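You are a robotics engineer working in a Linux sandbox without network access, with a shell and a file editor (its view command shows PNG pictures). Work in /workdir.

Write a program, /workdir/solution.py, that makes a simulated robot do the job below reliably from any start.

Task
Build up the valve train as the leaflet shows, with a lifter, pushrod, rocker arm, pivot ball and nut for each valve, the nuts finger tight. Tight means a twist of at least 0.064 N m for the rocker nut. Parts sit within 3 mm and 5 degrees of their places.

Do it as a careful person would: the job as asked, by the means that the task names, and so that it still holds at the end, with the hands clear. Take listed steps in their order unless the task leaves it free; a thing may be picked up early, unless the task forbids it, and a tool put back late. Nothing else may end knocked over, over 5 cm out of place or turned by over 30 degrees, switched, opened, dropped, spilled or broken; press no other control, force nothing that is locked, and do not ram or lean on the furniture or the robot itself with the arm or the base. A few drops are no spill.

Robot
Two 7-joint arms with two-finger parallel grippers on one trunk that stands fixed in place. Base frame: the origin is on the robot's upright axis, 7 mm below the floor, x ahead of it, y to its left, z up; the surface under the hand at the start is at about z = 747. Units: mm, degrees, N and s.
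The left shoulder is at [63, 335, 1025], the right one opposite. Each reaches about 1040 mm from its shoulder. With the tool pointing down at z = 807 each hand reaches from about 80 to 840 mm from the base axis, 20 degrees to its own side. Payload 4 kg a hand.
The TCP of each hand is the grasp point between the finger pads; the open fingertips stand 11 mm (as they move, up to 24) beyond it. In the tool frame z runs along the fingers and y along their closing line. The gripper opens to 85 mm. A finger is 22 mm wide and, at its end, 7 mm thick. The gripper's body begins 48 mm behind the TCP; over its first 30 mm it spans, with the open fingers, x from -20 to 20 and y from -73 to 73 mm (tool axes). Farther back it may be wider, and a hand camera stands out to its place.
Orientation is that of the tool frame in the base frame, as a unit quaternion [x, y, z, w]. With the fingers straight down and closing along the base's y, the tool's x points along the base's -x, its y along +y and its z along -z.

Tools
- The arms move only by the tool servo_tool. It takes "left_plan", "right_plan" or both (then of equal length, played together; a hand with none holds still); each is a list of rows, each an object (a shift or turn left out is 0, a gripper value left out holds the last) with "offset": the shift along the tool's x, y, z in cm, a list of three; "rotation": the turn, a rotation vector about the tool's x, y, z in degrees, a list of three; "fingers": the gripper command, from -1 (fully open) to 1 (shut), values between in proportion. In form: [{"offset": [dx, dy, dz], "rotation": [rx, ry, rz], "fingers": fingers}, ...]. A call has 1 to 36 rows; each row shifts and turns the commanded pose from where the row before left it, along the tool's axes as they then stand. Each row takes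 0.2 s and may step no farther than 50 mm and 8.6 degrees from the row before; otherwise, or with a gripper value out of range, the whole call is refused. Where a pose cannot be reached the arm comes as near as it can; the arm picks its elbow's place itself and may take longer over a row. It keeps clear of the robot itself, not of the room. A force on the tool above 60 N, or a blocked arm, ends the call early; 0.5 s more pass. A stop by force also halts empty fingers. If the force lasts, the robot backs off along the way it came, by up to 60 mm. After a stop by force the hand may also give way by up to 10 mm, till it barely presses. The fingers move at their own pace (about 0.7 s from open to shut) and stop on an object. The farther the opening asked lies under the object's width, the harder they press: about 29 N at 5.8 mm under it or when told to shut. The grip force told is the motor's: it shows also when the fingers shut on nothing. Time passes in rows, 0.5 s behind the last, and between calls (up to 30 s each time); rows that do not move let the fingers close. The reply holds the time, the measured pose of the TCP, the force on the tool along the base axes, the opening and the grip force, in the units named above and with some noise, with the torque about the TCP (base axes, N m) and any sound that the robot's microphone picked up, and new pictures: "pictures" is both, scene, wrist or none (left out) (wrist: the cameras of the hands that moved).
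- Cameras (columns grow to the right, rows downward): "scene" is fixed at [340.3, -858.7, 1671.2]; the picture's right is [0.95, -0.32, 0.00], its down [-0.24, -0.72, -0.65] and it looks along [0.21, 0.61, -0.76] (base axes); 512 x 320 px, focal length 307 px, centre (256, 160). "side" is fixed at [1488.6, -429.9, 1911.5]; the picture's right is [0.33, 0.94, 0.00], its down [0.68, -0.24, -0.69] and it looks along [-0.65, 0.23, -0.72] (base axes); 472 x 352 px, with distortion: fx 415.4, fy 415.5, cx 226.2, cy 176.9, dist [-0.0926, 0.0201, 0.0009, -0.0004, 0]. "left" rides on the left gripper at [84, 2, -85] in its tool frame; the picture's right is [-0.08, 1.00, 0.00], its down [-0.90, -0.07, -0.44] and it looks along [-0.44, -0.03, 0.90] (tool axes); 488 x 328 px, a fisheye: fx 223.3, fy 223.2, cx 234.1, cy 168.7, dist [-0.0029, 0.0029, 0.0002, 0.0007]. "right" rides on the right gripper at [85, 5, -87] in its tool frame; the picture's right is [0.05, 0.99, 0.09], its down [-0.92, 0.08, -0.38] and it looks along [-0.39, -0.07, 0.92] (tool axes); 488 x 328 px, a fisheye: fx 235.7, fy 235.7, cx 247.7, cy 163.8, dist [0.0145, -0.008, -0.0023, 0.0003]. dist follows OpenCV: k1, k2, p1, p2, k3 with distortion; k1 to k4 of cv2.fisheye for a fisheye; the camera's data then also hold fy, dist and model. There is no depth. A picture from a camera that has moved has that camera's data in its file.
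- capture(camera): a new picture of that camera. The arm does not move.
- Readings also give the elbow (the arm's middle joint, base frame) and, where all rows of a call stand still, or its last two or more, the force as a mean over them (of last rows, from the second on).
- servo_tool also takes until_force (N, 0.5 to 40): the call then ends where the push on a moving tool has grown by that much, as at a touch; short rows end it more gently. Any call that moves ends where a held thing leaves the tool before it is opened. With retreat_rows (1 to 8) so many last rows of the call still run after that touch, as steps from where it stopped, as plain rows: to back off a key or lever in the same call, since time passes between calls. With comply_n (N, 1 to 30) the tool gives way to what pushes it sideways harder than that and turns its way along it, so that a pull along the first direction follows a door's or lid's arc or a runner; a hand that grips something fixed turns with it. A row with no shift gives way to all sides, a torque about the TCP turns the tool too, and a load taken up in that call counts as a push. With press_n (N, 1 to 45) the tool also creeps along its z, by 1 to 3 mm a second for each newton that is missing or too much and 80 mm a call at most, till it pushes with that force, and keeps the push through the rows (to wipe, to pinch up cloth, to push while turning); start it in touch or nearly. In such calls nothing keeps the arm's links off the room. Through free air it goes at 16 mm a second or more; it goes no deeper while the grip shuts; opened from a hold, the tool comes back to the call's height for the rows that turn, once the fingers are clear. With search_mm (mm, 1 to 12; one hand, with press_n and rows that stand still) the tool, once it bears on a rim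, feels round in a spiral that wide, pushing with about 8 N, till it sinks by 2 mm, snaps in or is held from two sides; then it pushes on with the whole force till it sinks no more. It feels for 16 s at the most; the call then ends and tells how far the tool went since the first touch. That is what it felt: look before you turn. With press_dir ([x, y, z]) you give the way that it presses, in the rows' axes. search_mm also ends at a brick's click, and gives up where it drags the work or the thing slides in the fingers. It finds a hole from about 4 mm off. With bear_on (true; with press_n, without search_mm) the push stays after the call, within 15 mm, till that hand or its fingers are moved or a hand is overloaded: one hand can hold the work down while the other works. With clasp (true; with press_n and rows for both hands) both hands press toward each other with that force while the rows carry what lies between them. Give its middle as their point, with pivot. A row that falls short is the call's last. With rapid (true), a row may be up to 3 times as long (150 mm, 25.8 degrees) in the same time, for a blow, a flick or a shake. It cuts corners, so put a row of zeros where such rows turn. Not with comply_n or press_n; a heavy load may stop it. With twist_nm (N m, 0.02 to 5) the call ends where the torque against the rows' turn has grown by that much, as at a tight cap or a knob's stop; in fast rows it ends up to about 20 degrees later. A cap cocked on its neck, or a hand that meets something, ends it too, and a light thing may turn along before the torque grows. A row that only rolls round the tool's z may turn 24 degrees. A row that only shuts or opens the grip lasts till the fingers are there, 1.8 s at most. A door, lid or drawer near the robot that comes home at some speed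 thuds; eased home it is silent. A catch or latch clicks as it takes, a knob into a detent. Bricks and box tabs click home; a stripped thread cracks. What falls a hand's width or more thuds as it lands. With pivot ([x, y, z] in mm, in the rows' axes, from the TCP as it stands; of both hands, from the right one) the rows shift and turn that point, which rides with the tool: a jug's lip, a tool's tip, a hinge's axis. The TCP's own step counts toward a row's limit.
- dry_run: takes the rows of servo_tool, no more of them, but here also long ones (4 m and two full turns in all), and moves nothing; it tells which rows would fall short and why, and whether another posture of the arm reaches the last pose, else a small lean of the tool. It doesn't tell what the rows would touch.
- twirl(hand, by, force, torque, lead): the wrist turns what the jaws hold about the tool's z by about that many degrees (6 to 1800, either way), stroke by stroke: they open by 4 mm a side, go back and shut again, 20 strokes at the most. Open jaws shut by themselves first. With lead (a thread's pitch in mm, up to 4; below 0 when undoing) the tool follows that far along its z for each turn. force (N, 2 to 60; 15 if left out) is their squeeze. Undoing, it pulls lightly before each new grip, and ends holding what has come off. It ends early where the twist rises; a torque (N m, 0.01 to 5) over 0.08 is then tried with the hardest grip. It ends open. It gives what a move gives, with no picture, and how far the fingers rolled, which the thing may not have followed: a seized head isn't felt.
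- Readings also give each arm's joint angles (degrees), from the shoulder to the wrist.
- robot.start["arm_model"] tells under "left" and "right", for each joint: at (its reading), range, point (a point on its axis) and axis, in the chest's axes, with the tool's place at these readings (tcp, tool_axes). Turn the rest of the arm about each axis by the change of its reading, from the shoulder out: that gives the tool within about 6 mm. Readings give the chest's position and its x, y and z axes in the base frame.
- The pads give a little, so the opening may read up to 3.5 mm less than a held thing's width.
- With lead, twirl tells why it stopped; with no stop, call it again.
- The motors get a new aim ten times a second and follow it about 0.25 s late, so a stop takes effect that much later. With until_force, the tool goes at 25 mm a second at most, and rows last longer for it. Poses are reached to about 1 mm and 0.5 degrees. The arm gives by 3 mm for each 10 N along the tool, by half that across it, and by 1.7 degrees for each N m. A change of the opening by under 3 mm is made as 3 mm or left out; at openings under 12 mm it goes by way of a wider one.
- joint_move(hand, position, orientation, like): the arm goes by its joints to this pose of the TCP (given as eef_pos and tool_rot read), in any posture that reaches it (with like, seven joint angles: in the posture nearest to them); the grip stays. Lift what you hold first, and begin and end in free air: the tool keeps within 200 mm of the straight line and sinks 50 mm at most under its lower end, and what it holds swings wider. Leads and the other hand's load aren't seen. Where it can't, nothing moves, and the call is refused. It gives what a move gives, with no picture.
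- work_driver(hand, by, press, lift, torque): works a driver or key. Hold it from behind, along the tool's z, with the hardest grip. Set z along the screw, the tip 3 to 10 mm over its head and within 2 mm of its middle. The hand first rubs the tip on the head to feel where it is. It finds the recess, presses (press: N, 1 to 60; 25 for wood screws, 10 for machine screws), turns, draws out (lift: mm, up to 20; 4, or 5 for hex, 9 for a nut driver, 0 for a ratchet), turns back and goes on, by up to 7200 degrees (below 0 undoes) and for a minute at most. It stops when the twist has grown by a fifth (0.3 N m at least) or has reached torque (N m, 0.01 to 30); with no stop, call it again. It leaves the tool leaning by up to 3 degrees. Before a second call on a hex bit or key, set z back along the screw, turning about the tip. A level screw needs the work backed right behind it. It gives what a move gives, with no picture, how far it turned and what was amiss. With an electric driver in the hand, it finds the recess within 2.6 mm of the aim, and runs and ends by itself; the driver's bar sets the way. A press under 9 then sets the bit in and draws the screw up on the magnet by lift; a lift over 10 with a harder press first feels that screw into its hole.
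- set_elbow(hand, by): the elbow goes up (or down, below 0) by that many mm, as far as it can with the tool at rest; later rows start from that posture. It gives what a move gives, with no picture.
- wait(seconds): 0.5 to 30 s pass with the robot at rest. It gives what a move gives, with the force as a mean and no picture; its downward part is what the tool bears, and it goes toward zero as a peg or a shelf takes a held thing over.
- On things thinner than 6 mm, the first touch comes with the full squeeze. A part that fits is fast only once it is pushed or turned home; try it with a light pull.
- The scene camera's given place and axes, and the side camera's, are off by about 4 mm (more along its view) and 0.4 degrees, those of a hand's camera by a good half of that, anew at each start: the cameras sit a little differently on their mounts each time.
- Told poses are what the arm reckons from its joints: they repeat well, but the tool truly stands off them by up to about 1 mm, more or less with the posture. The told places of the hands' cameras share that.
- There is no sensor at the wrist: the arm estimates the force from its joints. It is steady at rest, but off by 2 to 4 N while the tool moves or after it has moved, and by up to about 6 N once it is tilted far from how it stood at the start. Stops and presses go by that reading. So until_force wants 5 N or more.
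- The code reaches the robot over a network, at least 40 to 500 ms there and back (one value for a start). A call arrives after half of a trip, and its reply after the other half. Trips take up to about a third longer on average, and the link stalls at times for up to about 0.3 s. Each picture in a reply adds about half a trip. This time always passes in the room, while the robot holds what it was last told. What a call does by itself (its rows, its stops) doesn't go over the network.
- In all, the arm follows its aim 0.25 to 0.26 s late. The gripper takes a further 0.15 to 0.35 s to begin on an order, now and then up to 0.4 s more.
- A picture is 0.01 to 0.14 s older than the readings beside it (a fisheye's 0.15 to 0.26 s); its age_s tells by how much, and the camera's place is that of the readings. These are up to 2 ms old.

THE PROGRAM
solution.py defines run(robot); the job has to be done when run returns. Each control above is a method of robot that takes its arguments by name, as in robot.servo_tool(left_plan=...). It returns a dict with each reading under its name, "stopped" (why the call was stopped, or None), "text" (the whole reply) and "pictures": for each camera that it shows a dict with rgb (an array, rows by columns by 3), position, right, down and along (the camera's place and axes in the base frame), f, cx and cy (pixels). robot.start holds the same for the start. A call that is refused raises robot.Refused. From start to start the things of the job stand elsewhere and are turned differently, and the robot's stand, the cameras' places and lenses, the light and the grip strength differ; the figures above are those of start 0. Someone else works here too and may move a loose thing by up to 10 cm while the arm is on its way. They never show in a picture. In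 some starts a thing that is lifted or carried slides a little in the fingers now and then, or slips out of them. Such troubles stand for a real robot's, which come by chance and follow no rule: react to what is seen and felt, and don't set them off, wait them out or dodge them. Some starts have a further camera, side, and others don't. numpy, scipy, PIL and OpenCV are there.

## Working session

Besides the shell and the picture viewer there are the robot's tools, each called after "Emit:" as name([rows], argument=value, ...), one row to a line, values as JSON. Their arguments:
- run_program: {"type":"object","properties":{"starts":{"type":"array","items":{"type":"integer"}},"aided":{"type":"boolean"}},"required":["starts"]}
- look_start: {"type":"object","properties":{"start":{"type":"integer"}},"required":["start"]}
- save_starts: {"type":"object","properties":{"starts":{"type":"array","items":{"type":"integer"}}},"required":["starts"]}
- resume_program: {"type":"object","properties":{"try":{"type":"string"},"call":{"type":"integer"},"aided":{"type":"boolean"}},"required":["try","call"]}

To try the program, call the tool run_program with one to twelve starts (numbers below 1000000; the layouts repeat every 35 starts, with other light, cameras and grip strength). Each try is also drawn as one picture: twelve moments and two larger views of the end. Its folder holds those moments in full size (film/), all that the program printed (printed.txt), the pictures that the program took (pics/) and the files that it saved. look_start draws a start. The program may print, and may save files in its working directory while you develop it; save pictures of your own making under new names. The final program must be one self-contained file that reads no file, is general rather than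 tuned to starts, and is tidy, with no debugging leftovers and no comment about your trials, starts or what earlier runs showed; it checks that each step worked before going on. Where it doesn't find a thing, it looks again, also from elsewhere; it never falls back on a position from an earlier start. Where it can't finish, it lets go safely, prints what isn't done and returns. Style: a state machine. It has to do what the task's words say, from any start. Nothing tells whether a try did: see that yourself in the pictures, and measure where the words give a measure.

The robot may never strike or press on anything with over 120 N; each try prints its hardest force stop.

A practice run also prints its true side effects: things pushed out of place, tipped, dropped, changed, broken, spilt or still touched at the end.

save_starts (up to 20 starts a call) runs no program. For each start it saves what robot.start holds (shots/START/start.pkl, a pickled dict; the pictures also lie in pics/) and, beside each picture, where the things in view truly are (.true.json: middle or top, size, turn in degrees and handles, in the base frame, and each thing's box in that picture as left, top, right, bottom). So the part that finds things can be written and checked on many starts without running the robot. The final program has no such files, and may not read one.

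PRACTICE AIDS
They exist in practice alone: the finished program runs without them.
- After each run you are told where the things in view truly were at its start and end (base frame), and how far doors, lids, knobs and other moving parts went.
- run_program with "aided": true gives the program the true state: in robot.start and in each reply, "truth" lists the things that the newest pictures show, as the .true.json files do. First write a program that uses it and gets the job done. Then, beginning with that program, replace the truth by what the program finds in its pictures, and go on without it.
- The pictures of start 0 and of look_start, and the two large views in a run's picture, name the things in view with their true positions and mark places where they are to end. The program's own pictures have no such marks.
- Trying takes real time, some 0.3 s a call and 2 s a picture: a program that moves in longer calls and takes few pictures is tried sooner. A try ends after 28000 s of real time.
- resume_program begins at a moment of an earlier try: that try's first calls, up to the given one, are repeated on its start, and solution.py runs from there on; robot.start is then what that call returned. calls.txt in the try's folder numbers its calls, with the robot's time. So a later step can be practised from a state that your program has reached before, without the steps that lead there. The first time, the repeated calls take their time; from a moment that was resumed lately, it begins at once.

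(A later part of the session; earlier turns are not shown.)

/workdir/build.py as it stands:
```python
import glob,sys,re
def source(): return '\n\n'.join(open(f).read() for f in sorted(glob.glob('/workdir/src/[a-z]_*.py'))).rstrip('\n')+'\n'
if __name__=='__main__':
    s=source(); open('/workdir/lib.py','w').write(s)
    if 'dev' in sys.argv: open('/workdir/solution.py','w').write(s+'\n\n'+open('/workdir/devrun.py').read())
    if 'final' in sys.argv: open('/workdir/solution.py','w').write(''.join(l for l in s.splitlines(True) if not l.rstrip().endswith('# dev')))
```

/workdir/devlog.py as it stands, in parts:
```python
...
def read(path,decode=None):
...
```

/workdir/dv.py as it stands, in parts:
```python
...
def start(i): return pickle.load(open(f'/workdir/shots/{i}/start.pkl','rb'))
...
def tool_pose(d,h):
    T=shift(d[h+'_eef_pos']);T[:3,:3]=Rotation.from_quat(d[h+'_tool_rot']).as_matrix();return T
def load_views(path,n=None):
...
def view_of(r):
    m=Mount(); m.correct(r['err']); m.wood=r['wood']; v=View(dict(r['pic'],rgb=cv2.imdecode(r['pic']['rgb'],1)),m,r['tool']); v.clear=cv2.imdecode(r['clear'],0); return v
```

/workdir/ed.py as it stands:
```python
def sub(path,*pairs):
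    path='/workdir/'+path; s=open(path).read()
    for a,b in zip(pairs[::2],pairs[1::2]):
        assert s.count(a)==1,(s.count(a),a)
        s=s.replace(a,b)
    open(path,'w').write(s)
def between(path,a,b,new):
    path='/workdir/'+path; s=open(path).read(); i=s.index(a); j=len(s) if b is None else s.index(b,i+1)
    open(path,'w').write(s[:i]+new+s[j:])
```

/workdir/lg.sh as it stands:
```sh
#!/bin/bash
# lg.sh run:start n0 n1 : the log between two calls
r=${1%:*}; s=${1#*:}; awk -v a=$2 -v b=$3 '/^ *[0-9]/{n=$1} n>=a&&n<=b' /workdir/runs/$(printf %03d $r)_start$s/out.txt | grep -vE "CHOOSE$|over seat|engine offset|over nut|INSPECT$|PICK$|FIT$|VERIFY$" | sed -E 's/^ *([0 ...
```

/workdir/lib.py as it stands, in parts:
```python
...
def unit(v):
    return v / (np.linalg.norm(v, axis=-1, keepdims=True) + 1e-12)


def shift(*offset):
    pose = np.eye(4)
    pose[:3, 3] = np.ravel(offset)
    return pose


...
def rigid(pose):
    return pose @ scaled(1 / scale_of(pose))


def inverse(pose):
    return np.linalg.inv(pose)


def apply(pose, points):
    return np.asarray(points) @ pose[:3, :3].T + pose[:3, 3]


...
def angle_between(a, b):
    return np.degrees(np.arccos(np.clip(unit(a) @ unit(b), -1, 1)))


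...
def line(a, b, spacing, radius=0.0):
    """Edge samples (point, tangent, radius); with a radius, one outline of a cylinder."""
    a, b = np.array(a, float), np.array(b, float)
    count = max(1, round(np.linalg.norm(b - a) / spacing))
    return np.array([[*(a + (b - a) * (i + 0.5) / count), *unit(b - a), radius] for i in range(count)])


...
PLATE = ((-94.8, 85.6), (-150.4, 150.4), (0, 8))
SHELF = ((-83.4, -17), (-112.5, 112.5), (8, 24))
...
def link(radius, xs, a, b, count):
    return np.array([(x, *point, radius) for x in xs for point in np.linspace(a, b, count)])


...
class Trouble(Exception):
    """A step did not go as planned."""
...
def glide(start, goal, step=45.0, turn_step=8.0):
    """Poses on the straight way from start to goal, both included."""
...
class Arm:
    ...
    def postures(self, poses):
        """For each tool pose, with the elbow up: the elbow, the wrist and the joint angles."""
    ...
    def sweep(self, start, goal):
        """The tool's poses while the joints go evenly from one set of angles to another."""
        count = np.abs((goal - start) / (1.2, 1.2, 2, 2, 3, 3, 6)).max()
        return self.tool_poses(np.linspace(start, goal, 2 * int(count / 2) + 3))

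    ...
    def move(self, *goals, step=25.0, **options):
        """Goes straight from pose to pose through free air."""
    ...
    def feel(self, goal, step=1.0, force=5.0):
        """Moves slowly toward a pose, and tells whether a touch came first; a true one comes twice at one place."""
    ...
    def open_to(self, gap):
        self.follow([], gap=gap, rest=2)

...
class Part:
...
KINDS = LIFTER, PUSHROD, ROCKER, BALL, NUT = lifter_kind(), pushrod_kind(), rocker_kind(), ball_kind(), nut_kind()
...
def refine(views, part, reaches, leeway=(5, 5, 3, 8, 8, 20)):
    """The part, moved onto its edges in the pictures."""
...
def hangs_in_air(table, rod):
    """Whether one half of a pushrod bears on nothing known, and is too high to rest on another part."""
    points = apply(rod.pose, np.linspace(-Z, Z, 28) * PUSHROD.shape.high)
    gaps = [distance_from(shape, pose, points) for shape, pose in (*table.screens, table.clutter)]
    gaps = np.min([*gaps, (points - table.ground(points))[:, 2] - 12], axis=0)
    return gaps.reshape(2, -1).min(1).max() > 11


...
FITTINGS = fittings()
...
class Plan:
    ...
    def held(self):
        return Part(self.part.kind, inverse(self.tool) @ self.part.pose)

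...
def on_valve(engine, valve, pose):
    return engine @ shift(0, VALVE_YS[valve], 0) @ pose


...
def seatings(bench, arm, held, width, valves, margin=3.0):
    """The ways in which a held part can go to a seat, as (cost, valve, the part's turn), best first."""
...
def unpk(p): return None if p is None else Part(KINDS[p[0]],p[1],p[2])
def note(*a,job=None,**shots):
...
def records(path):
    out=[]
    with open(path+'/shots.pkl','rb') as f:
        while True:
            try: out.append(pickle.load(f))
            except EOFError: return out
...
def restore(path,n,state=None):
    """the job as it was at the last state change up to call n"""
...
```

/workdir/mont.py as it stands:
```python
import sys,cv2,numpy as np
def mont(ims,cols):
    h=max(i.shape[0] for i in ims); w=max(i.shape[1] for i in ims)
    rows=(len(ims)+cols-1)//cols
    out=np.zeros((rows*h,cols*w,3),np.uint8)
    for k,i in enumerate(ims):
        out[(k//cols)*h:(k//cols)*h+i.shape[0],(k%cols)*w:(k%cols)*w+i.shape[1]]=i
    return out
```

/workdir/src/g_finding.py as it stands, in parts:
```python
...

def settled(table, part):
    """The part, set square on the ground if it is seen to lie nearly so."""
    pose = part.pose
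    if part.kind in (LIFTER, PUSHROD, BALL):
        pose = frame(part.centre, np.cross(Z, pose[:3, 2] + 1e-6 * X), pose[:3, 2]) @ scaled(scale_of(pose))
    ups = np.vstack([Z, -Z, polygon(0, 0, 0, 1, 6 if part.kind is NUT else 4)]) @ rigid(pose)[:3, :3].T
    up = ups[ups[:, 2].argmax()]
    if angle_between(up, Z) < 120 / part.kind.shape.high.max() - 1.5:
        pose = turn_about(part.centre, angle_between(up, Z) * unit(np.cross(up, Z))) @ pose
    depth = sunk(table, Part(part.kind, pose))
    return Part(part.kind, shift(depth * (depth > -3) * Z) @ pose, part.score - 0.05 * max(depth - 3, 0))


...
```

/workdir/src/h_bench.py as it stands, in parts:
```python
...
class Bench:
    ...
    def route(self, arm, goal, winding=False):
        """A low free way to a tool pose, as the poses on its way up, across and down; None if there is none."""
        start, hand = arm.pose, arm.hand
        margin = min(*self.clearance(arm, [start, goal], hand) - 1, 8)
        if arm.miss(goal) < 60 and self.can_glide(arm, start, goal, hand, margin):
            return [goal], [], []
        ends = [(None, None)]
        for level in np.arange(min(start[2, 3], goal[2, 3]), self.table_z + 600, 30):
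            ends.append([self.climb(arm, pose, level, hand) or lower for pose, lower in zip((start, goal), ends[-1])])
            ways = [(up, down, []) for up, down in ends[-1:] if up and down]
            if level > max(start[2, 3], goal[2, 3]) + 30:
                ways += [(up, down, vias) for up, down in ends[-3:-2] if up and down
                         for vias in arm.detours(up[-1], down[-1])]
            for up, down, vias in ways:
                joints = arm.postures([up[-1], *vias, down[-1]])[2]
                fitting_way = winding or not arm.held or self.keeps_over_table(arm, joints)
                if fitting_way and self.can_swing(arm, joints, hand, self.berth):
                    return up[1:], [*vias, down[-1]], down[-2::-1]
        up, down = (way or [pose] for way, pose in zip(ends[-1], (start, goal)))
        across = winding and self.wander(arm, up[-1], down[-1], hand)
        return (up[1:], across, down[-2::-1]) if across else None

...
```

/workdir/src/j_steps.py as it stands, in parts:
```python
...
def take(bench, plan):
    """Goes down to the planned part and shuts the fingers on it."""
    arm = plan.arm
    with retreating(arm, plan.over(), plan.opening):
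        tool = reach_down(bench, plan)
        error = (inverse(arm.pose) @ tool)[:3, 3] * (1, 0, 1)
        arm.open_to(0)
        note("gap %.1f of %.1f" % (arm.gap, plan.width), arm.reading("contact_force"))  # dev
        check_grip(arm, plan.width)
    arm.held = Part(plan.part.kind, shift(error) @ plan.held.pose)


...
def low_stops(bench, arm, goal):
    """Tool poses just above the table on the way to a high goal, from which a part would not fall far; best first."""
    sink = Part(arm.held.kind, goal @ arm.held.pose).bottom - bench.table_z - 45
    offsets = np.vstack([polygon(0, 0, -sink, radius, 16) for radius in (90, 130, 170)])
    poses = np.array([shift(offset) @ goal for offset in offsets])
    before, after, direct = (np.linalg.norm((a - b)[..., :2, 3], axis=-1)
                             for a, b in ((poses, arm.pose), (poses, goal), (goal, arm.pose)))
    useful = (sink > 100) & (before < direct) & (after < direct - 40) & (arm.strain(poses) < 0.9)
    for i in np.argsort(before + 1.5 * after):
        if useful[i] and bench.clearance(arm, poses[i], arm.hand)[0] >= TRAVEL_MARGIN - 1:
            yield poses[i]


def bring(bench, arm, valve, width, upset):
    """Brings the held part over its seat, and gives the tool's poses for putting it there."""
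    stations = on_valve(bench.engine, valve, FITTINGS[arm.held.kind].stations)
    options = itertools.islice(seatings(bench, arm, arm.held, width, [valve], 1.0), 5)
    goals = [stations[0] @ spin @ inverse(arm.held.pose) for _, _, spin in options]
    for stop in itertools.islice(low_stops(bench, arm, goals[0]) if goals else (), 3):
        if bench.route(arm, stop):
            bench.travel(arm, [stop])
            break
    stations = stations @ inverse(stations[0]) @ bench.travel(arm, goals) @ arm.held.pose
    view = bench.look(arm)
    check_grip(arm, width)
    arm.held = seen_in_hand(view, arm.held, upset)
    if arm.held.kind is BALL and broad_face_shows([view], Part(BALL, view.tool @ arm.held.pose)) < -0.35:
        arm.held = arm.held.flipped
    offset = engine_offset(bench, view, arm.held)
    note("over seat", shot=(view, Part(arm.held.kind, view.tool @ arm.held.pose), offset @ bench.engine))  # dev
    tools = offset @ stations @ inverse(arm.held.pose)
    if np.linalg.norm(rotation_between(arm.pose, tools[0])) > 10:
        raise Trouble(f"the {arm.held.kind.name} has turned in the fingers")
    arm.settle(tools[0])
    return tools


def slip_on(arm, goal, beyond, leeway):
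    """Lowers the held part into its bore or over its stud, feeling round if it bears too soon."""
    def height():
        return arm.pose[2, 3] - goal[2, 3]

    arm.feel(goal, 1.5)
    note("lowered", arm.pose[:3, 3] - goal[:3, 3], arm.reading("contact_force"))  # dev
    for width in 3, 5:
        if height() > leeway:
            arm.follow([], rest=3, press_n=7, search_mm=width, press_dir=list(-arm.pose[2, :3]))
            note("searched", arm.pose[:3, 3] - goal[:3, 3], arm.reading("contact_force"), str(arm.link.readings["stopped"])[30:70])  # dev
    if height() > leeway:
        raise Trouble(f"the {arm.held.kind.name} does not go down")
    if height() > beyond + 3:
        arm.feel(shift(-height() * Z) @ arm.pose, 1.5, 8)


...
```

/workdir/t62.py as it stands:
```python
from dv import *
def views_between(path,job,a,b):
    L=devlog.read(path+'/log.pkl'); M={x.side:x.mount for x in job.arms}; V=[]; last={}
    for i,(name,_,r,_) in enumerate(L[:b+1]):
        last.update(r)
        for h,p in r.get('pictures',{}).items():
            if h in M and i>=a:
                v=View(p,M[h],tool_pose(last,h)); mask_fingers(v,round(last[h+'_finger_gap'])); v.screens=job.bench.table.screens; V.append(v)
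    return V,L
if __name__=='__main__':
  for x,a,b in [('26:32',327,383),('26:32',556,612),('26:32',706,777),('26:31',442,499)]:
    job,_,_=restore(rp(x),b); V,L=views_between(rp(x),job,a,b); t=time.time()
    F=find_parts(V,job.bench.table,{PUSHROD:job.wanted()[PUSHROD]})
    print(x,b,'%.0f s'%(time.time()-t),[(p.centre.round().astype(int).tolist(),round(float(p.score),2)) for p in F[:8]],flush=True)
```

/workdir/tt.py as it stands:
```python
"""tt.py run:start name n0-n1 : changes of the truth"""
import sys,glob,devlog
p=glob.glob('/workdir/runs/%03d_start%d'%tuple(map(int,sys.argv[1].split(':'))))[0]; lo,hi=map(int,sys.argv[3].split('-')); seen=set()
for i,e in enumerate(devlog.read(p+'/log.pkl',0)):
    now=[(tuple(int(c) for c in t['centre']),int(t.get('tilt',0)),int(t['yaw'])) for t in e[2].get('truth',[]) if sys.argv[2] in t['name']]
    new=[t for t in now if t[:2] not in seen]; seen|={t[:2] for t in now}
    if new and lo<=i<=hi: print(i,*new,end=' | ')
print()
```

```bash
cd /workdir && cat > t66.py <<'E'
"""true miss of the held part's foot against its final seat, just before lowering"""
from dv import *
import collections
out=collections.defaultdict(list)
for d in sorted(sum((glob.glob('/workdir/runs/%03d_start*'%int(a)) for a in sys.argv[1:]),[])):
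    L=devlog.read(d+'/log.pkl',0); R=records(d); S=[r for r in R if r['tag']=='state']; E=S[-1]['engine']
    def final(k,v):
        c=on_valve(E,v,FITTINGS[k].seat)[:3,3]
        for e in L[::-1]:
            for t in e[2].get('truth',[]):
                if k.name in t['name'] and np.linalg.norm(t['centre']-c)<4: return np.array(t['centre'])
    for r in R:
        if r['tag']!='over seat': continue
        k=KINDS[r['part'][0]]
        if k not in (NUT,BALL,LIFTER): continue
        s=[s for s in S if s['n']<r['n']][-1]; v=s['plan']['valve']; h=s['arm']; f=final(BALL if k is NUT else k,v)
        n=r['n']
        while n+1<len(L) and 'until_force' not in L[n+1][1] and n<r['n']+3: n+=1
        tool=tool_pose(L[n][2],h); T=[t for t in L[n][2].get('truth',[]) if k.name in t['name'] and np.linalg.norm(t['centre']-r['part'][1][:3,3])<12]
        if f is None or not T: continue
        y=unit(tool[:3,1]*(1,1,0)); x=np.cross(y,-Z); m=T[0]['centre']-f; tilt=np.sign(tool[2,0])*angle_between(tool[:3,2],-Z)
        t=T[0].get('tilt',0)
        out[k.name,int(np.round(tilt/60))].append((m@x,m@y,min(t,180-t)))
for k in sorted(out): a=np.array(out[k]); print(k,len(a),'median',np.median(a,0),'sd',a.std(0))
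E
python t66.py 22 24 26 27
```

```text
('lifter', -1) 6 median [-0.76  0.15  1.5 ] sd [0.66 0.91 1.49]
('lifter', 0) 156 median [0. 0. 1.] sd [0.79 0.57 0.75]
('lifter', 1) 6 median [ 0.99 -0.52  1.5 ] sd [1.83 0.75 3.21]
('nut', -1) 2 median [-0.47  0.16  0.  ] sd [0.47 0.16 0.  ]
('nut', 1) 1 median [0. 0. 2.] sd [0. 0. 0.]
('pivot ball', -1) 7 median [-1.92 -0.18  2.  ] sd [2.65 0.69 1.67]
('pivot ball', 0) 149 median [0. 0. 1.] sd [0.88 0.66 4.  ]
('pivot ball', 1) 4 median [ 1.2  -0.11  1.5 ] sd [1.18 0.65 0.83]
```

```bash
cd /workdir && cat > t67.py <<'E'
from dv import *
import collections
out=collections.defaultdict(list)
for d in sorted(sum((glob.glob('/workdir/runs/%03d_start*'%int(a)) for a in sys.argv[1:]),[])):
    L=devlog.read(d+'/log.pkl',0); R=records(d); S=[r for r in R if r['tag']=='state']; E=S[-1]['engine']
    Ls=open(d+'/out.txt').read().split('\n')
    for r in R:
        if r['tag']!='over seat': continue
        k=KINDS[r['part'][0]]; tool=r['tool']; tilt=np.sign(tool[2,0])*angle_between(tool[:3,2],-Z)
        if k is not NUT: continue
        s=[s for s in S if s['n']<r['n']][-1]; h=s['arm']
        y=unit(tool[:3,1]*(1,1,0)); x=np.cross(y,-Z); o=(r['engine']-E)[:3,3]
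        g=[l.split() for l in Ls if ' gap ' in l and int(l.split()[0])<r['n']][-1]; n=int(g[0]); t=[l.split() for l in Ls if ' touch ' in l and int(l.split()[0])<r['n']][-1]
        rise=(inverse(tool_pose(L[n-1][2],h))@tool_pose(L[n][2],h))[:3,3]
        v=view_of(r); p=unpk(r['part']); q=refine([v],p,(2,1.5),(1.5,1.5,.3,1,1,3)); m=q.centre-p.centre
        out[int(np.round(tilt/60))].append((o@x,o[2],float(t[5]),rise[0],rise[2],m@x,q.score))
for k in sorted(out): a=np.array(out[k]); print(k,len(a),'offx offz lower risex risez seenx score: median',np.median(a,0),'sd',a.std(0))
E
python t67.py 24 26 27
```

```text
-1 51 offx offz lower risex risez seenx score: median [-0.14  0.15  0.    0.35 -1.01 -0.13  0.73] sd [0.2  0.18 0.44 0.49 0.34 0.32 0.26]
0 2 offx offz lower risex risez seenx score: median [-0.54 -0.03  0.25 -0.23 -0.6  -0.54  0.88] sd [0.27 0.09 0.05 0.32 0.35 0.71 0.05]
1 68 offx offz lower risex risez seenx score: median [-0.08 -0.07  0.   -0.28 -0.88  0.15  0.88] sd [0.23 0.06 0.49 0.38 0.34 0.36 0.2 ]
```

```bash
cd /workdir && cat t51.py; python t51.py 26 27 | tail -12 | cut -c1-200
```

```text
from dv import *
rng=np.random.default_rng(0); U=np.sort(np.exp(.6*rng.normal(size=20000))*np.cos(rng.uniform(0,np.pi,20000)))
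def poff(inset,h,k): return 1-np.searchsorted(U,inset/((15+.2*h)*(.5 if k in(BALL,NUT) else 1)+25*(k is PUSHROD)))/len(U)
if __name__=='__main__':
  im=np.full((5*190,1300,3),255,np.uint8); tot={k:[] for k in KINDS}
  for d in sorted(sum((glob.glob('runs/%03d_start*'%int(a)) for a in sys.argv[1:]),[])):
    L=devlog.read(d+'/log.pkl',1); R=[r for r in records(d) if r['tag']=='state']; E=inverse(rigid(R[-1]['engine']))
    job=restore(d,R[-1]['n'])[0]; A={a.side:a for a in job.arms}; top=job.bench.table.top; last={}; st=[]
    for e in L: last=dict(last,**{k:v for k,v in e[2].items() if k[:4] in('left','righ')}); st.append(last)
    for r in R:
        if r['state']=='FIT':
            h=r['arm']; arm=A[h]; held=unpk(r['held']); P=[];W=[]
            for i in range(r['n']+1,len(L)):
                if L[i][1].get('pictures') or L[i][2].get('stopped'): break
                if 'time_s' not in L[i][2]: continue
                j=[np.array(st[x][h+'_joint angles'])*arm.signs for x in(i-1,i)]
                w=arm.tool_poses(np.linspace(*j,20)); P+=list((w@held.pose)[:,:3,3]); W+=[(L[i][2]['time_s']-L[i-1][2].get('time_s',L[i][2]['time_s']-2))/20]*20
            if not P: continue
            P=np.array(P); flat=P*(1,1,0)+job.bench.table_z*Z; loc=apply(inverse(top[1]),flat); inset=(top[0].high[:2]-np.abs(loc[:,:2])).min(1)
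            pr=poff(inset,P[:,2]-job.bench.table_z,held.kind); tot[held.kind].append(np.average(pr,weights=W))
            q=apply(E,P); o=KINDS.index(held.kind)
            for a,b,ins,p_ in zip(q,q[1:],inset,pr):
                c=(0,0,255) if p_>.05 else (160,160,160); x0=(o%2)*650+325; y0=(o//2)*310+300
                cv2.line(im,(int(x0-a[1]*.55),int(y0-(a[0]+250)*.55)),(int(x0-b[1]*.55),int(y0-(b[0]+250)*.55)),c,1); cv2.line(im,(x0-320,y0),(x0+320,y0),(0,0,0),1)
  cv2.imwrite('v/a.png',im)
  for k in KINDS: print(k.name,len(tot[k]),'%.3f'%np.mean(tot[k]),np.percentile(tot[k],[50,90,100]))
lifter 103 0.006 [0.   0.01 0.02]
pushrod 92 0.016 [0.01 0.03 0.09]
rocker arm 89 0.007 [0.   0.01 0.08]
pivot ball 96 0.000 [0. 0. 0.]
nut 90 0.002 [0.   0.   0.06]
```

```bash
cd /workdir && cat > t68.py <<'E'
"""carry heights of planned routes"""
from dv import *
import collections
out=collections.defaultdict(list)
for d in sorted(glob.glob('/workdir/runs/027_start*'))[:10]:
    R=[r for r in records(d) if r['tag']=='state' and r['state']=='FIT' and r['held'][0] in(0,3)]
    for r in R[:4]+R[-1:]:
        job,_,_=restore(d,r['n'],'FIT'); b,arm=job.bench,job.arm; t=time.time()
        st=on_valve(b.engine,job.plan.valve,FITTINGS[arm.held.kind].stations)
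        goals=[st[0]@s@inverse(arm.held.pose) for _,_,s in itertools.islice(seatings(b,arm,arm.held,job.plan.width,[job.plan.valve],1.0),1)]
        if not goals: continue
        way=None
        for stop in itertools.islice(low_stops(b,arm,goals[0]),3):
            if way:=b.route(arm,stop): break
        way=way or b.route(arm,goals[0])
        if not way: continue
        P=[arm.pose]+[p for w in way for p in w]; B=np.array([Part(arm.held.kind,p@arm.held.pose).bottom-b.table_z for p in P]); D=np.linalg.norm(np.diff(np.array(P)[:,:3,3],axis=0),axis=1)
        out[arm.held.kind.name].append((B.max(),np.average((B[1:]+B[:-1])/2,weights=D),time.time()-t))
for k,v in out.items(): a=np.array(v); print(k,np.sort(a[:,0]).round().astype(int),'mean',a.mean(0))
E
python t68.py; cat > e1.py <<'E'
from ed import *
sub('src/h_bench.py','''        ends = [(None, None)]
        for level in np.arange(min(start[2, 3], goal[2, 3]), self.table_z + 600, 30):
''','''        ends, lowest = [(None, None)], min(start[2, 3], goal[2, 3])
        for level in *(lowest + np.arange(0, 90, 10 if arm.held else 30)), *np.arange(lowest + 90, self.table_z + 600, 30):
''')
sub('src/j_steps.py','''        error = (inverse(arm.pose) @ tool)[:3, 3] * (1, 0, 1)
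        arm.open_to(0)
''','''        arm.open_to(0)
''','''    arm.held = Part(plan.part.kind, shift(error) @ plan.held.pose)
''','''    error = (inverse(arm.pose) @ tool)[:3, 3] * (1, 0, 1)
    arm.held = Part(plan.part.kind, shift(error) @ plan.held.pose)
''','''    if height() > leeway:
        raise Trouble(f"the {arm.held.kind.name} does not go down")
''','''    if height() > leeway or np.linalg.norm((arm.pose - goal)[:2, 3]) > 7:
        arm.move(shift((start - arm.pose)[2, 3] * Z) @ arm.pose, step=10)
        raise Trouble(f"the {arm.held.kind.name} does not go down into its place")
''','''    arm.feel(goal, 1.5)
    note("lowered"''','''    start = arm.pose
    arm.feel(goal, 1.5)
    note("lowered"''')
E
python e1.py; python t68.py
```

```text
lifter [ 70  95 109 110 111 111 111 111 111 111 111 112 112 113 113 114 130 130 131 159 190 198 198 220 228 245 251 271 273 276 276 280 281 298 306 315 317 335 351 440 499] mean [202.98 144.57   0.16]
pivot ball [ 45  61 124 190 289 293 295 301 359] mean [217.5  152.14   0.2 ]
lifter [ 70  91  95 109 110 111 111 111 111 111 111 111 112 112 113 114 130 130 131 159 190 198 198 220 228 245 251 271 273 276 276 280 281 293 298 306 315 326 344 369 499] mean [199.74 144.02   0.24]
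pivot ball [ 56  61  61 190 289 293 295 348 359] mean [216.76 151.55   0.32]
```

```bash
cd /workdir && cat > e1.py <<'E'
from ed import *
sub('src/j_steps.py','bench.table_z - 45\n','bench.table_z - 30\n','(sink > 100) & ','','for radius in (90, 130, 170)','for radius in (60, 90, 130, 170)')
E
cp -r src src_bak27; python e1.py; python t68.py
```

```text
lifter [ 40  48  48  48  48  48  48  49  49  49  49  49  50  50  50  70  72  95  99 100 102 107 109 111 159 178 228 245 273 273 282 290 291 298 307 322 341 344 346 369 499] mean [161.75 112.57   0.16]
pivot ball [ 41  56  61 190 289 293 295 348 359] mean [214.54 148.2    0.33]
```

```bash
cd /workdir && cat > e1.py <<'E'
from ed import *
sub('src/j_steps.py','''        if bench.route(arm, stop):
''','''        way = bench.route(arm, stop)
        if way and np.array(sum(way, []))[:, 2, 3].max() < goals[0][2, 3] + 20:
''')
E
python e1.py; cat > t69.py <<'E'
"""risk of planned carries"""
from dv import *
import collections
rng=np.random.default_rng(0); U=np.sort(np.exp(.6*rng.normal(size=20000))*np.cos(rng.uniform(0,np.pi,20000)))
def poff(inset,h,k): return 1-np.searchsorted(U,inset/(np.interp(h,(0,45,85,400),(10,30,85,130))*(.5 if k in(BALL,NUT) else 1)+35*(k is PUSHROD)))/len(U)
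out=collections.defaultdict(list); im=np.full((2*330,1300,3),255,np.uint8)
class Done(Exception): pass
for d in sorted(glob.glob('/workdir/runs/02[67]_start*')):
    R=[r for r in records(d) if r['tag']=='state' and r['state']=='FIT' and r['held'][0] in(0,1)]
    L=devlog.read(d+'/log.pkl',1); RR=records(d); devlog_read,rec=devlog.read,lib.records; devlog.read=lambda *a:L; lib.records=lambda p:RR
    for r in R:
        job,_,_=restore(d,r['n'],'FIT'); b,arm=job.bench,job.arm; t=time.time(); P=[arm.pose]
        def put(p): job.link.readings.update({arm.side+'_eef_pos':p[:3,3],arm.side+'_tool_rot':Rotation.from_matrix(p[:3,:3]).as_quat(),arm.side+'_joint angles':arm.signs*arm.postures(p)[2][0]})
        def move(*gs,**k):
            for g in gs: P.extend(glide(P[-1],g,10)); put(g)
        def swing(g): P.extend(arm.sweep(*arm.postures([P[-1],g])[2])); put(g); return True
        def look(): raise Done
        arm.move,arm.swing,arm.look=move,swing,look
        try: bring(b,arm,job.plan.valve,job.plan.width,False)
        except Done: pass
        except Trouble: continue
        C=(np.array(P)@arm.held.pose)[:,:3,3]; B=np.array([Part(arm.held.kind,p@arm.held.pose).bottom-b.table_z for p in P]); D=np.r_[np.linalg.norm(np.diff(C,axis=0),axis=1),0]
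        top=b.table.top; loc=apply(inverse(top[1]),C); inset=(top[0].high[:2]-np.abs(loc[:,:2])).min(1); pr=poff(inset,B,arm.held.kind)
        out[arm.held.kind.name].append((B.max(),np.average(B,weights=D),100*np.average(pr,weights=D),pr@D,D.sum(),time.time()-t))
        q=apply(inverse(rigid(b.engine)),C); o=KINDS.index(arm.held.kind)
        for a,c,p_,h0,h1 in zip(q,q[1:],pr,B,B[1:]):
            col=(0,0,255) if p_>.05 else (0,160,0) if h0<55 else (170,170,170); x0=o*650+325; y0=300
            cv2.line(im,(int(x0-a[1]*.55),int(y0-(a[0]+250)*.55)),(int(x0-c[1]*.55),int(y0-(c[0]+250)*.55)),col,1); cv2.line(im,(x0-320,y0),(x0+320,y0),(0,0,0),1)
            cv2.line(im,(int(x0-a[1]*.55),int(640-h0*.55)),(int(x0-c[1]*.55),int(640-h1*.55)),col,1)
    devlog.read,lib.records=devlog_read,rec
cv2.imwrite('v/a.png',im)
for k,v in out.items(): a=np.array(v); print(k,len(a),'top, height, risk%, risk*len, len, cpu',a.mean(0))
E
python t69.py; mv src src_new; cp -r src_bak27 src; cp v/a.png v/b.png; python t69.py; rm -r src; mv src_new src
```

```text
lifter 104 top, height, risk%, risk*len, len, cpu [185.28 121.17   1.91  13.23 612.54   0.47]
pushrod 94 top, height, risk%, risk*len, len, cpu [151.5   94.05   4.09  23.4  554.85   0.4 ]
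lifter 104 top, height, risk%, risk*len, len, cpu [200.51 142.34   3.08  19.13 616.34   0.24]
pushrod 94 top, height, risk%, risk*len, len, cpu [215.26 165.93   5.34  31.35 581.35   0.21]
```

View /workdir/v/b.png

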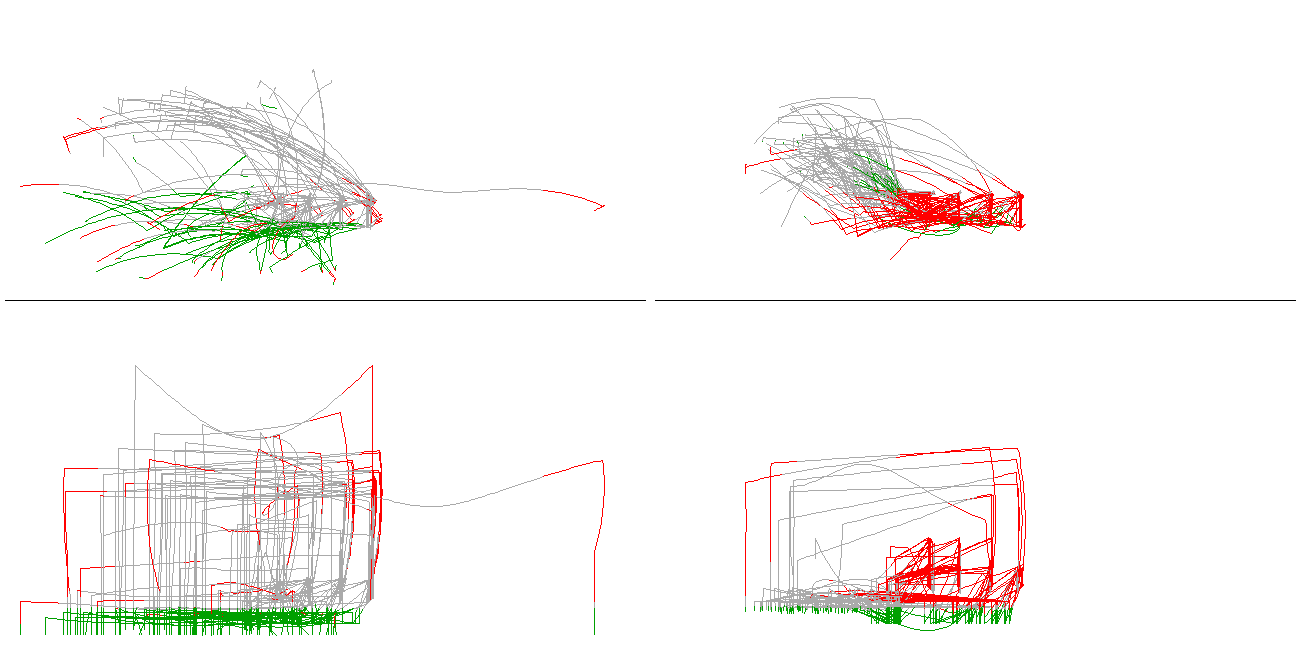

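```bash
cd /workdir && grep -n '^[A-Z]' src/b_shapes.py | cut -c1-160; cat > t61.py <<'E'
from dv import *
for p in sorted(glob.glob('/workdir/runs/02[4-7]*_start*')):
    if not os.path.exists(p+'/shots.pkl'): continue
    R=[r for r in records(p) if r['tag']=='state' and r['state'] in('CHOOSE','RECOUNT')]; seen=set(); tb=None
    for r in R:
        for q in map(unpk,r['loose']+r['hunches']):
            key=tuple((q.centre/20).round())
            if q.kind is PUSHROD and not q.upright and q.score>.52 and key not in seen:
                seen.add(key); tb=tb or restore(p,r['n'])[0].bench.table
                if hangs_in_air(tb,q): continue
                e=apply(inverse(r['engine']),apply(q.pose,[60*Z,-60*Z])); print(os.path.basename(p).replace('_start',':'),r['n'],'%.2f'%q.score,e.round().astype(int).tolist())
E
python t61.py
```

```text
4:VALVE_YS = (-81.5, -29.2, 29.2, 81.5)
5:BORE_X, BORE_TOP, STUD_TOP, SPRING_X, SPRING_TOP, GUIDE_TOP = -60.4, 61.0, 231.5, 36.5, 201.5, 176.8
6:PLATE = ((-94.8, 85.6), (-150.4, 150.4), (0, 8))
7:SHELF = ((-83.4, -17), (-112.5, 112.5), (8, 24))
8:BLOCK = ((-17.5, 67), (-112.5, 112.5), (8, 101))
9:HEAD = ((-18, 67.5), (-113, 113), (101, 161))
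10:BOLTS = box((-78.2, 69), (-134, 134), (8,))
51:ENGINE = engine_shape()
52:ENGINE_BULK = Shape([box((-18, 68), (-113, 113), (0, 161)), box((-40, 50), (-96, 96), (161, 200)),
54:TRAY_TOP = 10.0
55:SLEEVES = box((46,), (-76, -25.3, 25.3, 76), (TRAY_TOP,))
56:TRAYS = (tray_shape(150, [(-28, 15, 6), (46, 8, 35)]), tray_shape(219, [(57, 3, 5), (-17, 3, 5), (-68, 3, 5)]))
60:OPEN = 85.0
61:PAD_LENGTH = 37.5
90:PALM = np.vstack([balls(10, (-10, 10), (-28, 0, 28), (-75,)), balls(14, (-22, 22), (-18, 0, 18), (-98,))])
91:WRIST = np.vstack([balls(47, (0,), (0,), range(-135, -330, -35)), balls(13, (-41,), (-10, 10), (-95, -115)),
110:OPEN_PADS = open_pads_shape()
024:21 286 0.69 [[-87, -112, 54], [-92, 1, 14]]
024:21 286 0.53 [[-88, 30, 35], [-92, 147, 12]]
024:21 572 0.53 [[-70, 121, 12], [50, 117, 12]]
024:21 1128 0.53 [[-66, 119, 12], [54, 117, 13]]
024:25 56 0.53 [[-85, 110, 65], [-92, 1, 15]]
026:28 322 0.71 [[140, 296, 5], [23, 274, 17]]
026:28 322 0.54 [[36, 117, 12], [-84, 119, 12]]
026:28 369 0.70 [[-135, 93, 8], [-194, 197, 8]]
026:31 282 0.57 [[-92, 0, 13], [-85, -119, 29]]
026:31 282 0.53 [[-85, 120, 24], [-92, 1, 13]]
026:31 499 0.82 [[-14, 341, 4], [24, 227, 5]]
026:32 383 0.57 [[-92, 0, 13], [-85, -118, 31]]
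026:32 383 0.56 [[-87, 113, 53], [-92, -1, 14]]
026:32 383 0.52 [[-20, 225, 14], [-85, 124, 13]]
026:32 653 0.81 [[-32, -81, 170], [-16, -119, 57]]
026:32 667 0.74 [[-89, -113, 63], [-88, 5, 40]]
027:39 58 0.68 [[-87, 117, 37], [-92, 0, 13]]
027:39 58 0.58 [[-88, -5, 33], [-88, -123, 13]]
```

```bash
cd /workdir && cat > e1.py <<'E'
from ed import *
sub('src/g_finding.py','''    """The part, set square on the ground if it is seen to lie nearly so."""
''','''    """The part, set square on the ground if it is seen to lie nearly so, and doubted if its place is unlikely."""
''','''    return Part(part.kind, shift(depth * (depth > -3) * Z) @ pose, part.score - 0.05 * max(depth - 3, 0))
''','''    doubt = 0.05 * max(depth - 3, 0) + 0.17 * (part.kind is PUSHROD and along_ledge(table, part))
    return Part(part.kind, shift(depth * (depth > -3) * Z) @ pose, part.score - doubt)
''','''def settled(''','''def along_ledge(table, rod):
    """Whether a pushrod would lie along the front ledge of the engine's dark foot, which looks much like one."""
    xs = apply(inverse(table.engine), rod.core)[:, 0]
    return PLATE[0][0] - 2 < xs.min() and xs.max() < SHELF[0][0] + 2


def settled(''')
E
python e1.py; ./lg.sh 27:49 515 600 150; python tt.py 27:49 ball 515-600 | cut -c1-1500; python tt.py 27:49 lifter 200-920 | cut -c1-500;  ./lg.sh 27:39 288 308 150;  python tt.py 27:39 pushrod 262-320 | cut -c1-500
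```

```text
518 hover [ 0.4 0.5 -0. ] 0.59
523 touch -0.1 -0.0 False
524 gap 20.9 of 20.9 [4.1 0.4 0.8]
534 in hand [-0.6 0. ] 0.0 0.17
FIT: the pivot ball does not show in the fingers as it was taken
534 RECOVER
538 in hand [-0. 0.] 0.0 0.12
541 lowered [ 0.7 -0.2 14. ] [ 0.7 0.6 -2.1]
542 searched [ 3.1 -0.6 5.9] [1.1 0.7 0.5] it sank and bears again, or is held fro
543 searched [ 2.6 -0.9 5.5] [ 3.6 1.5 -0.6] it sank and bears again, or is held fro
FIT: the pivot ball does not go down
545 RECOVER
549 in hand [-6.6 3.6] 30.0 0.63
FIT: the pivot ball has turned in the fingers
549 RECOVER
562 in hand [-0. 0.] 0.0 0.53
565 lowered [ 0.4 -0.5 11. ] [ 0.8 2.2 -1. ]
566 searched [ 1.7 -10.9 -8.6] [1.8 0.9 0.6] it sank and bears again, or is held fro
569 seated -0.15 [ 0. -0.1 -0.2] [ 0. -0. 0.]
574 seated -0.07 [ 0.8 -0.1 0.4] [-0. 0. 0.1]
576 seated -0.11 [ 0.2 -0.5 0.2] [ 0.1 -0. -0.2]
VERIFY: the pivot ball does not show in its place
576 REGRIP
582 touch 197.0 0.0 False
584 gap 20.0 of 20.9 [-0.7 1.6 -0.8]
585 SET_DOWN
524 ((665, -248, 754), 0, -49) | 525 ((664, -248, 762), 0, -49) | 526 ((664, -250, 973), 26, -64) | 527 ((663, -249, 1097), 31, -70) | 528 ((648, -212, 1096), 59, -13) | 529 ((637, -179, 1106), 69, 91) | 530 ((628, -141, 1131), 52, 149) | 531 ((615, -93, 1166), 18, -165) | 532 ((628, -84, 1038), 26, -167) | 533 ((644, -87, 1003), 26, -166) | 534 ((644, -87, 1002), 27, -166) | 536 ((644, -87, 1033), 27, -166) | 537 ((645, -87, 1002), 27, -167) | 538 ((645, -86, 1002), 27, -167) | 539 ((645, -86, 1002), 26, -167) | 540 ((646, -87, 996), 26, -167) | 541 ((645, -87, 996), 26, -166) | 542 ((648, -87, 988), 25, -166) | 543 ((648, -87, 988), 23, -166) | 545 ((645, -87, 1002), 25, -166) | 546 ((645, -87, 1003), 25, -166) | 547 ((645, -87, 1033), 25, -166) | 549 ((644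, -86, 1002), 25, -165) | 551 ((645, -86, 1032), 25, -165) | 552 ((645, -86, 1053), 25, -165) | 553 ((621, -78, 1025), 40, 174) | 554 ((600, -66, 1011), 59, 153) | 555 ((586, -55, 1006), 73, 126) | 556 ((580, -42, 1010), 77, 61) | 557 ((585, -39, 1021), 69, -26) | 558 ((600, -44, 1036), 52, -57) | 559 ((620, -62, 1051), 28, -81) | 560 ((642, -92, 1062), 5, -107) | 561 ((642, -92, 1002), 5, -107) | 562 ((642, -91, 1002), 5, -107) | 563 ((643, -92, 1003), 5, -107) | 564 ((643, -92, 993), 5, -107) | 566 ((644, -102, 974), 8, -105) | 567 ((643, -102, 973), 4, -110) | 583 ((643, -102, 973), 5, -110) | 585 ((644, -102, 992), 5, -109) | 586 ((624, -128, 1014), 5, -109) | 587 ((461, 17, 921), 4, -72) | 588 ((462, 15, 770), 5, -72
322 ((594, -212, 797), 1, -168) | 412 ((581, -94, 796), 0, 132) | 
288 RECOVER
296 inspect pushrod [475.8 323.1 828.6] 0.68 [(([ 6.2, -8.5, -0.1]), 0.74)]
296 plan l c2 p-0 r0 w8 o15 v3
299 hover [-0.4 -0.1 -0. ] -0.00
PICK: the pushrod is no longer where it was
299 RECOVER
307 inspect pushrod [481.9 314.6 828.4] 0.74 [(([ 7.6, 14.4, 0.1]), 1.18)]
307 plan l c4 p-10 r1 w8 o15 v3
262 ((410, -30, 913), 4, 108) | 263 ((409, -30, 892), 4, 108) | 265 ((421, -29, 891), 14, 107) | 266 ((423, -29, 889), 16, 109) | 291 ((473, 324, 829), 2, -107) | 294 ((490, 329, 829), 3, -96) | 306 ((491, 329, 829), 3, -97) | 309 ((490, 330, 829), 3, -96) | 317 ((493, 330, 873), 3, -96) | 318 ((493, 330, 902), 3, -96) | 319 ((385, 194, 951), 5, -166) | 320 ((404, 20, 1003), 5, 123) | 
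```

```bash
cd /workdir && rm -r src_bak27; python build.py dev; python -c "import ast;ast.parse(open('solution.py').read())"; python t62.py 2>&1 | head -2 | cut -c1-220
```

```text
26:32 383 20 s [([554, 198, 828], 1.05), ([561, 247, 828], 0.98), ([568, 297, 828], 0.98), ([419, -64, 770], 0.57), ([408, 50, 781], 0.56), ([433, 172, 762], 0.52), ([366, -101, 776], 0.5), ([374, -30, 776], 0.5)]
26:32 612 19 s [([562, 245, 828], 0.59), ([415, -55, 784], 0.52), ([363, -102, 776], 0.5), ([374, -30, 776], 0.5), ([556, -435, 752], 0.5), ([685, -82, 752], 0.5), ([469, -180, 752], 0.5), ([433, 172, 761], 0.5)]
```

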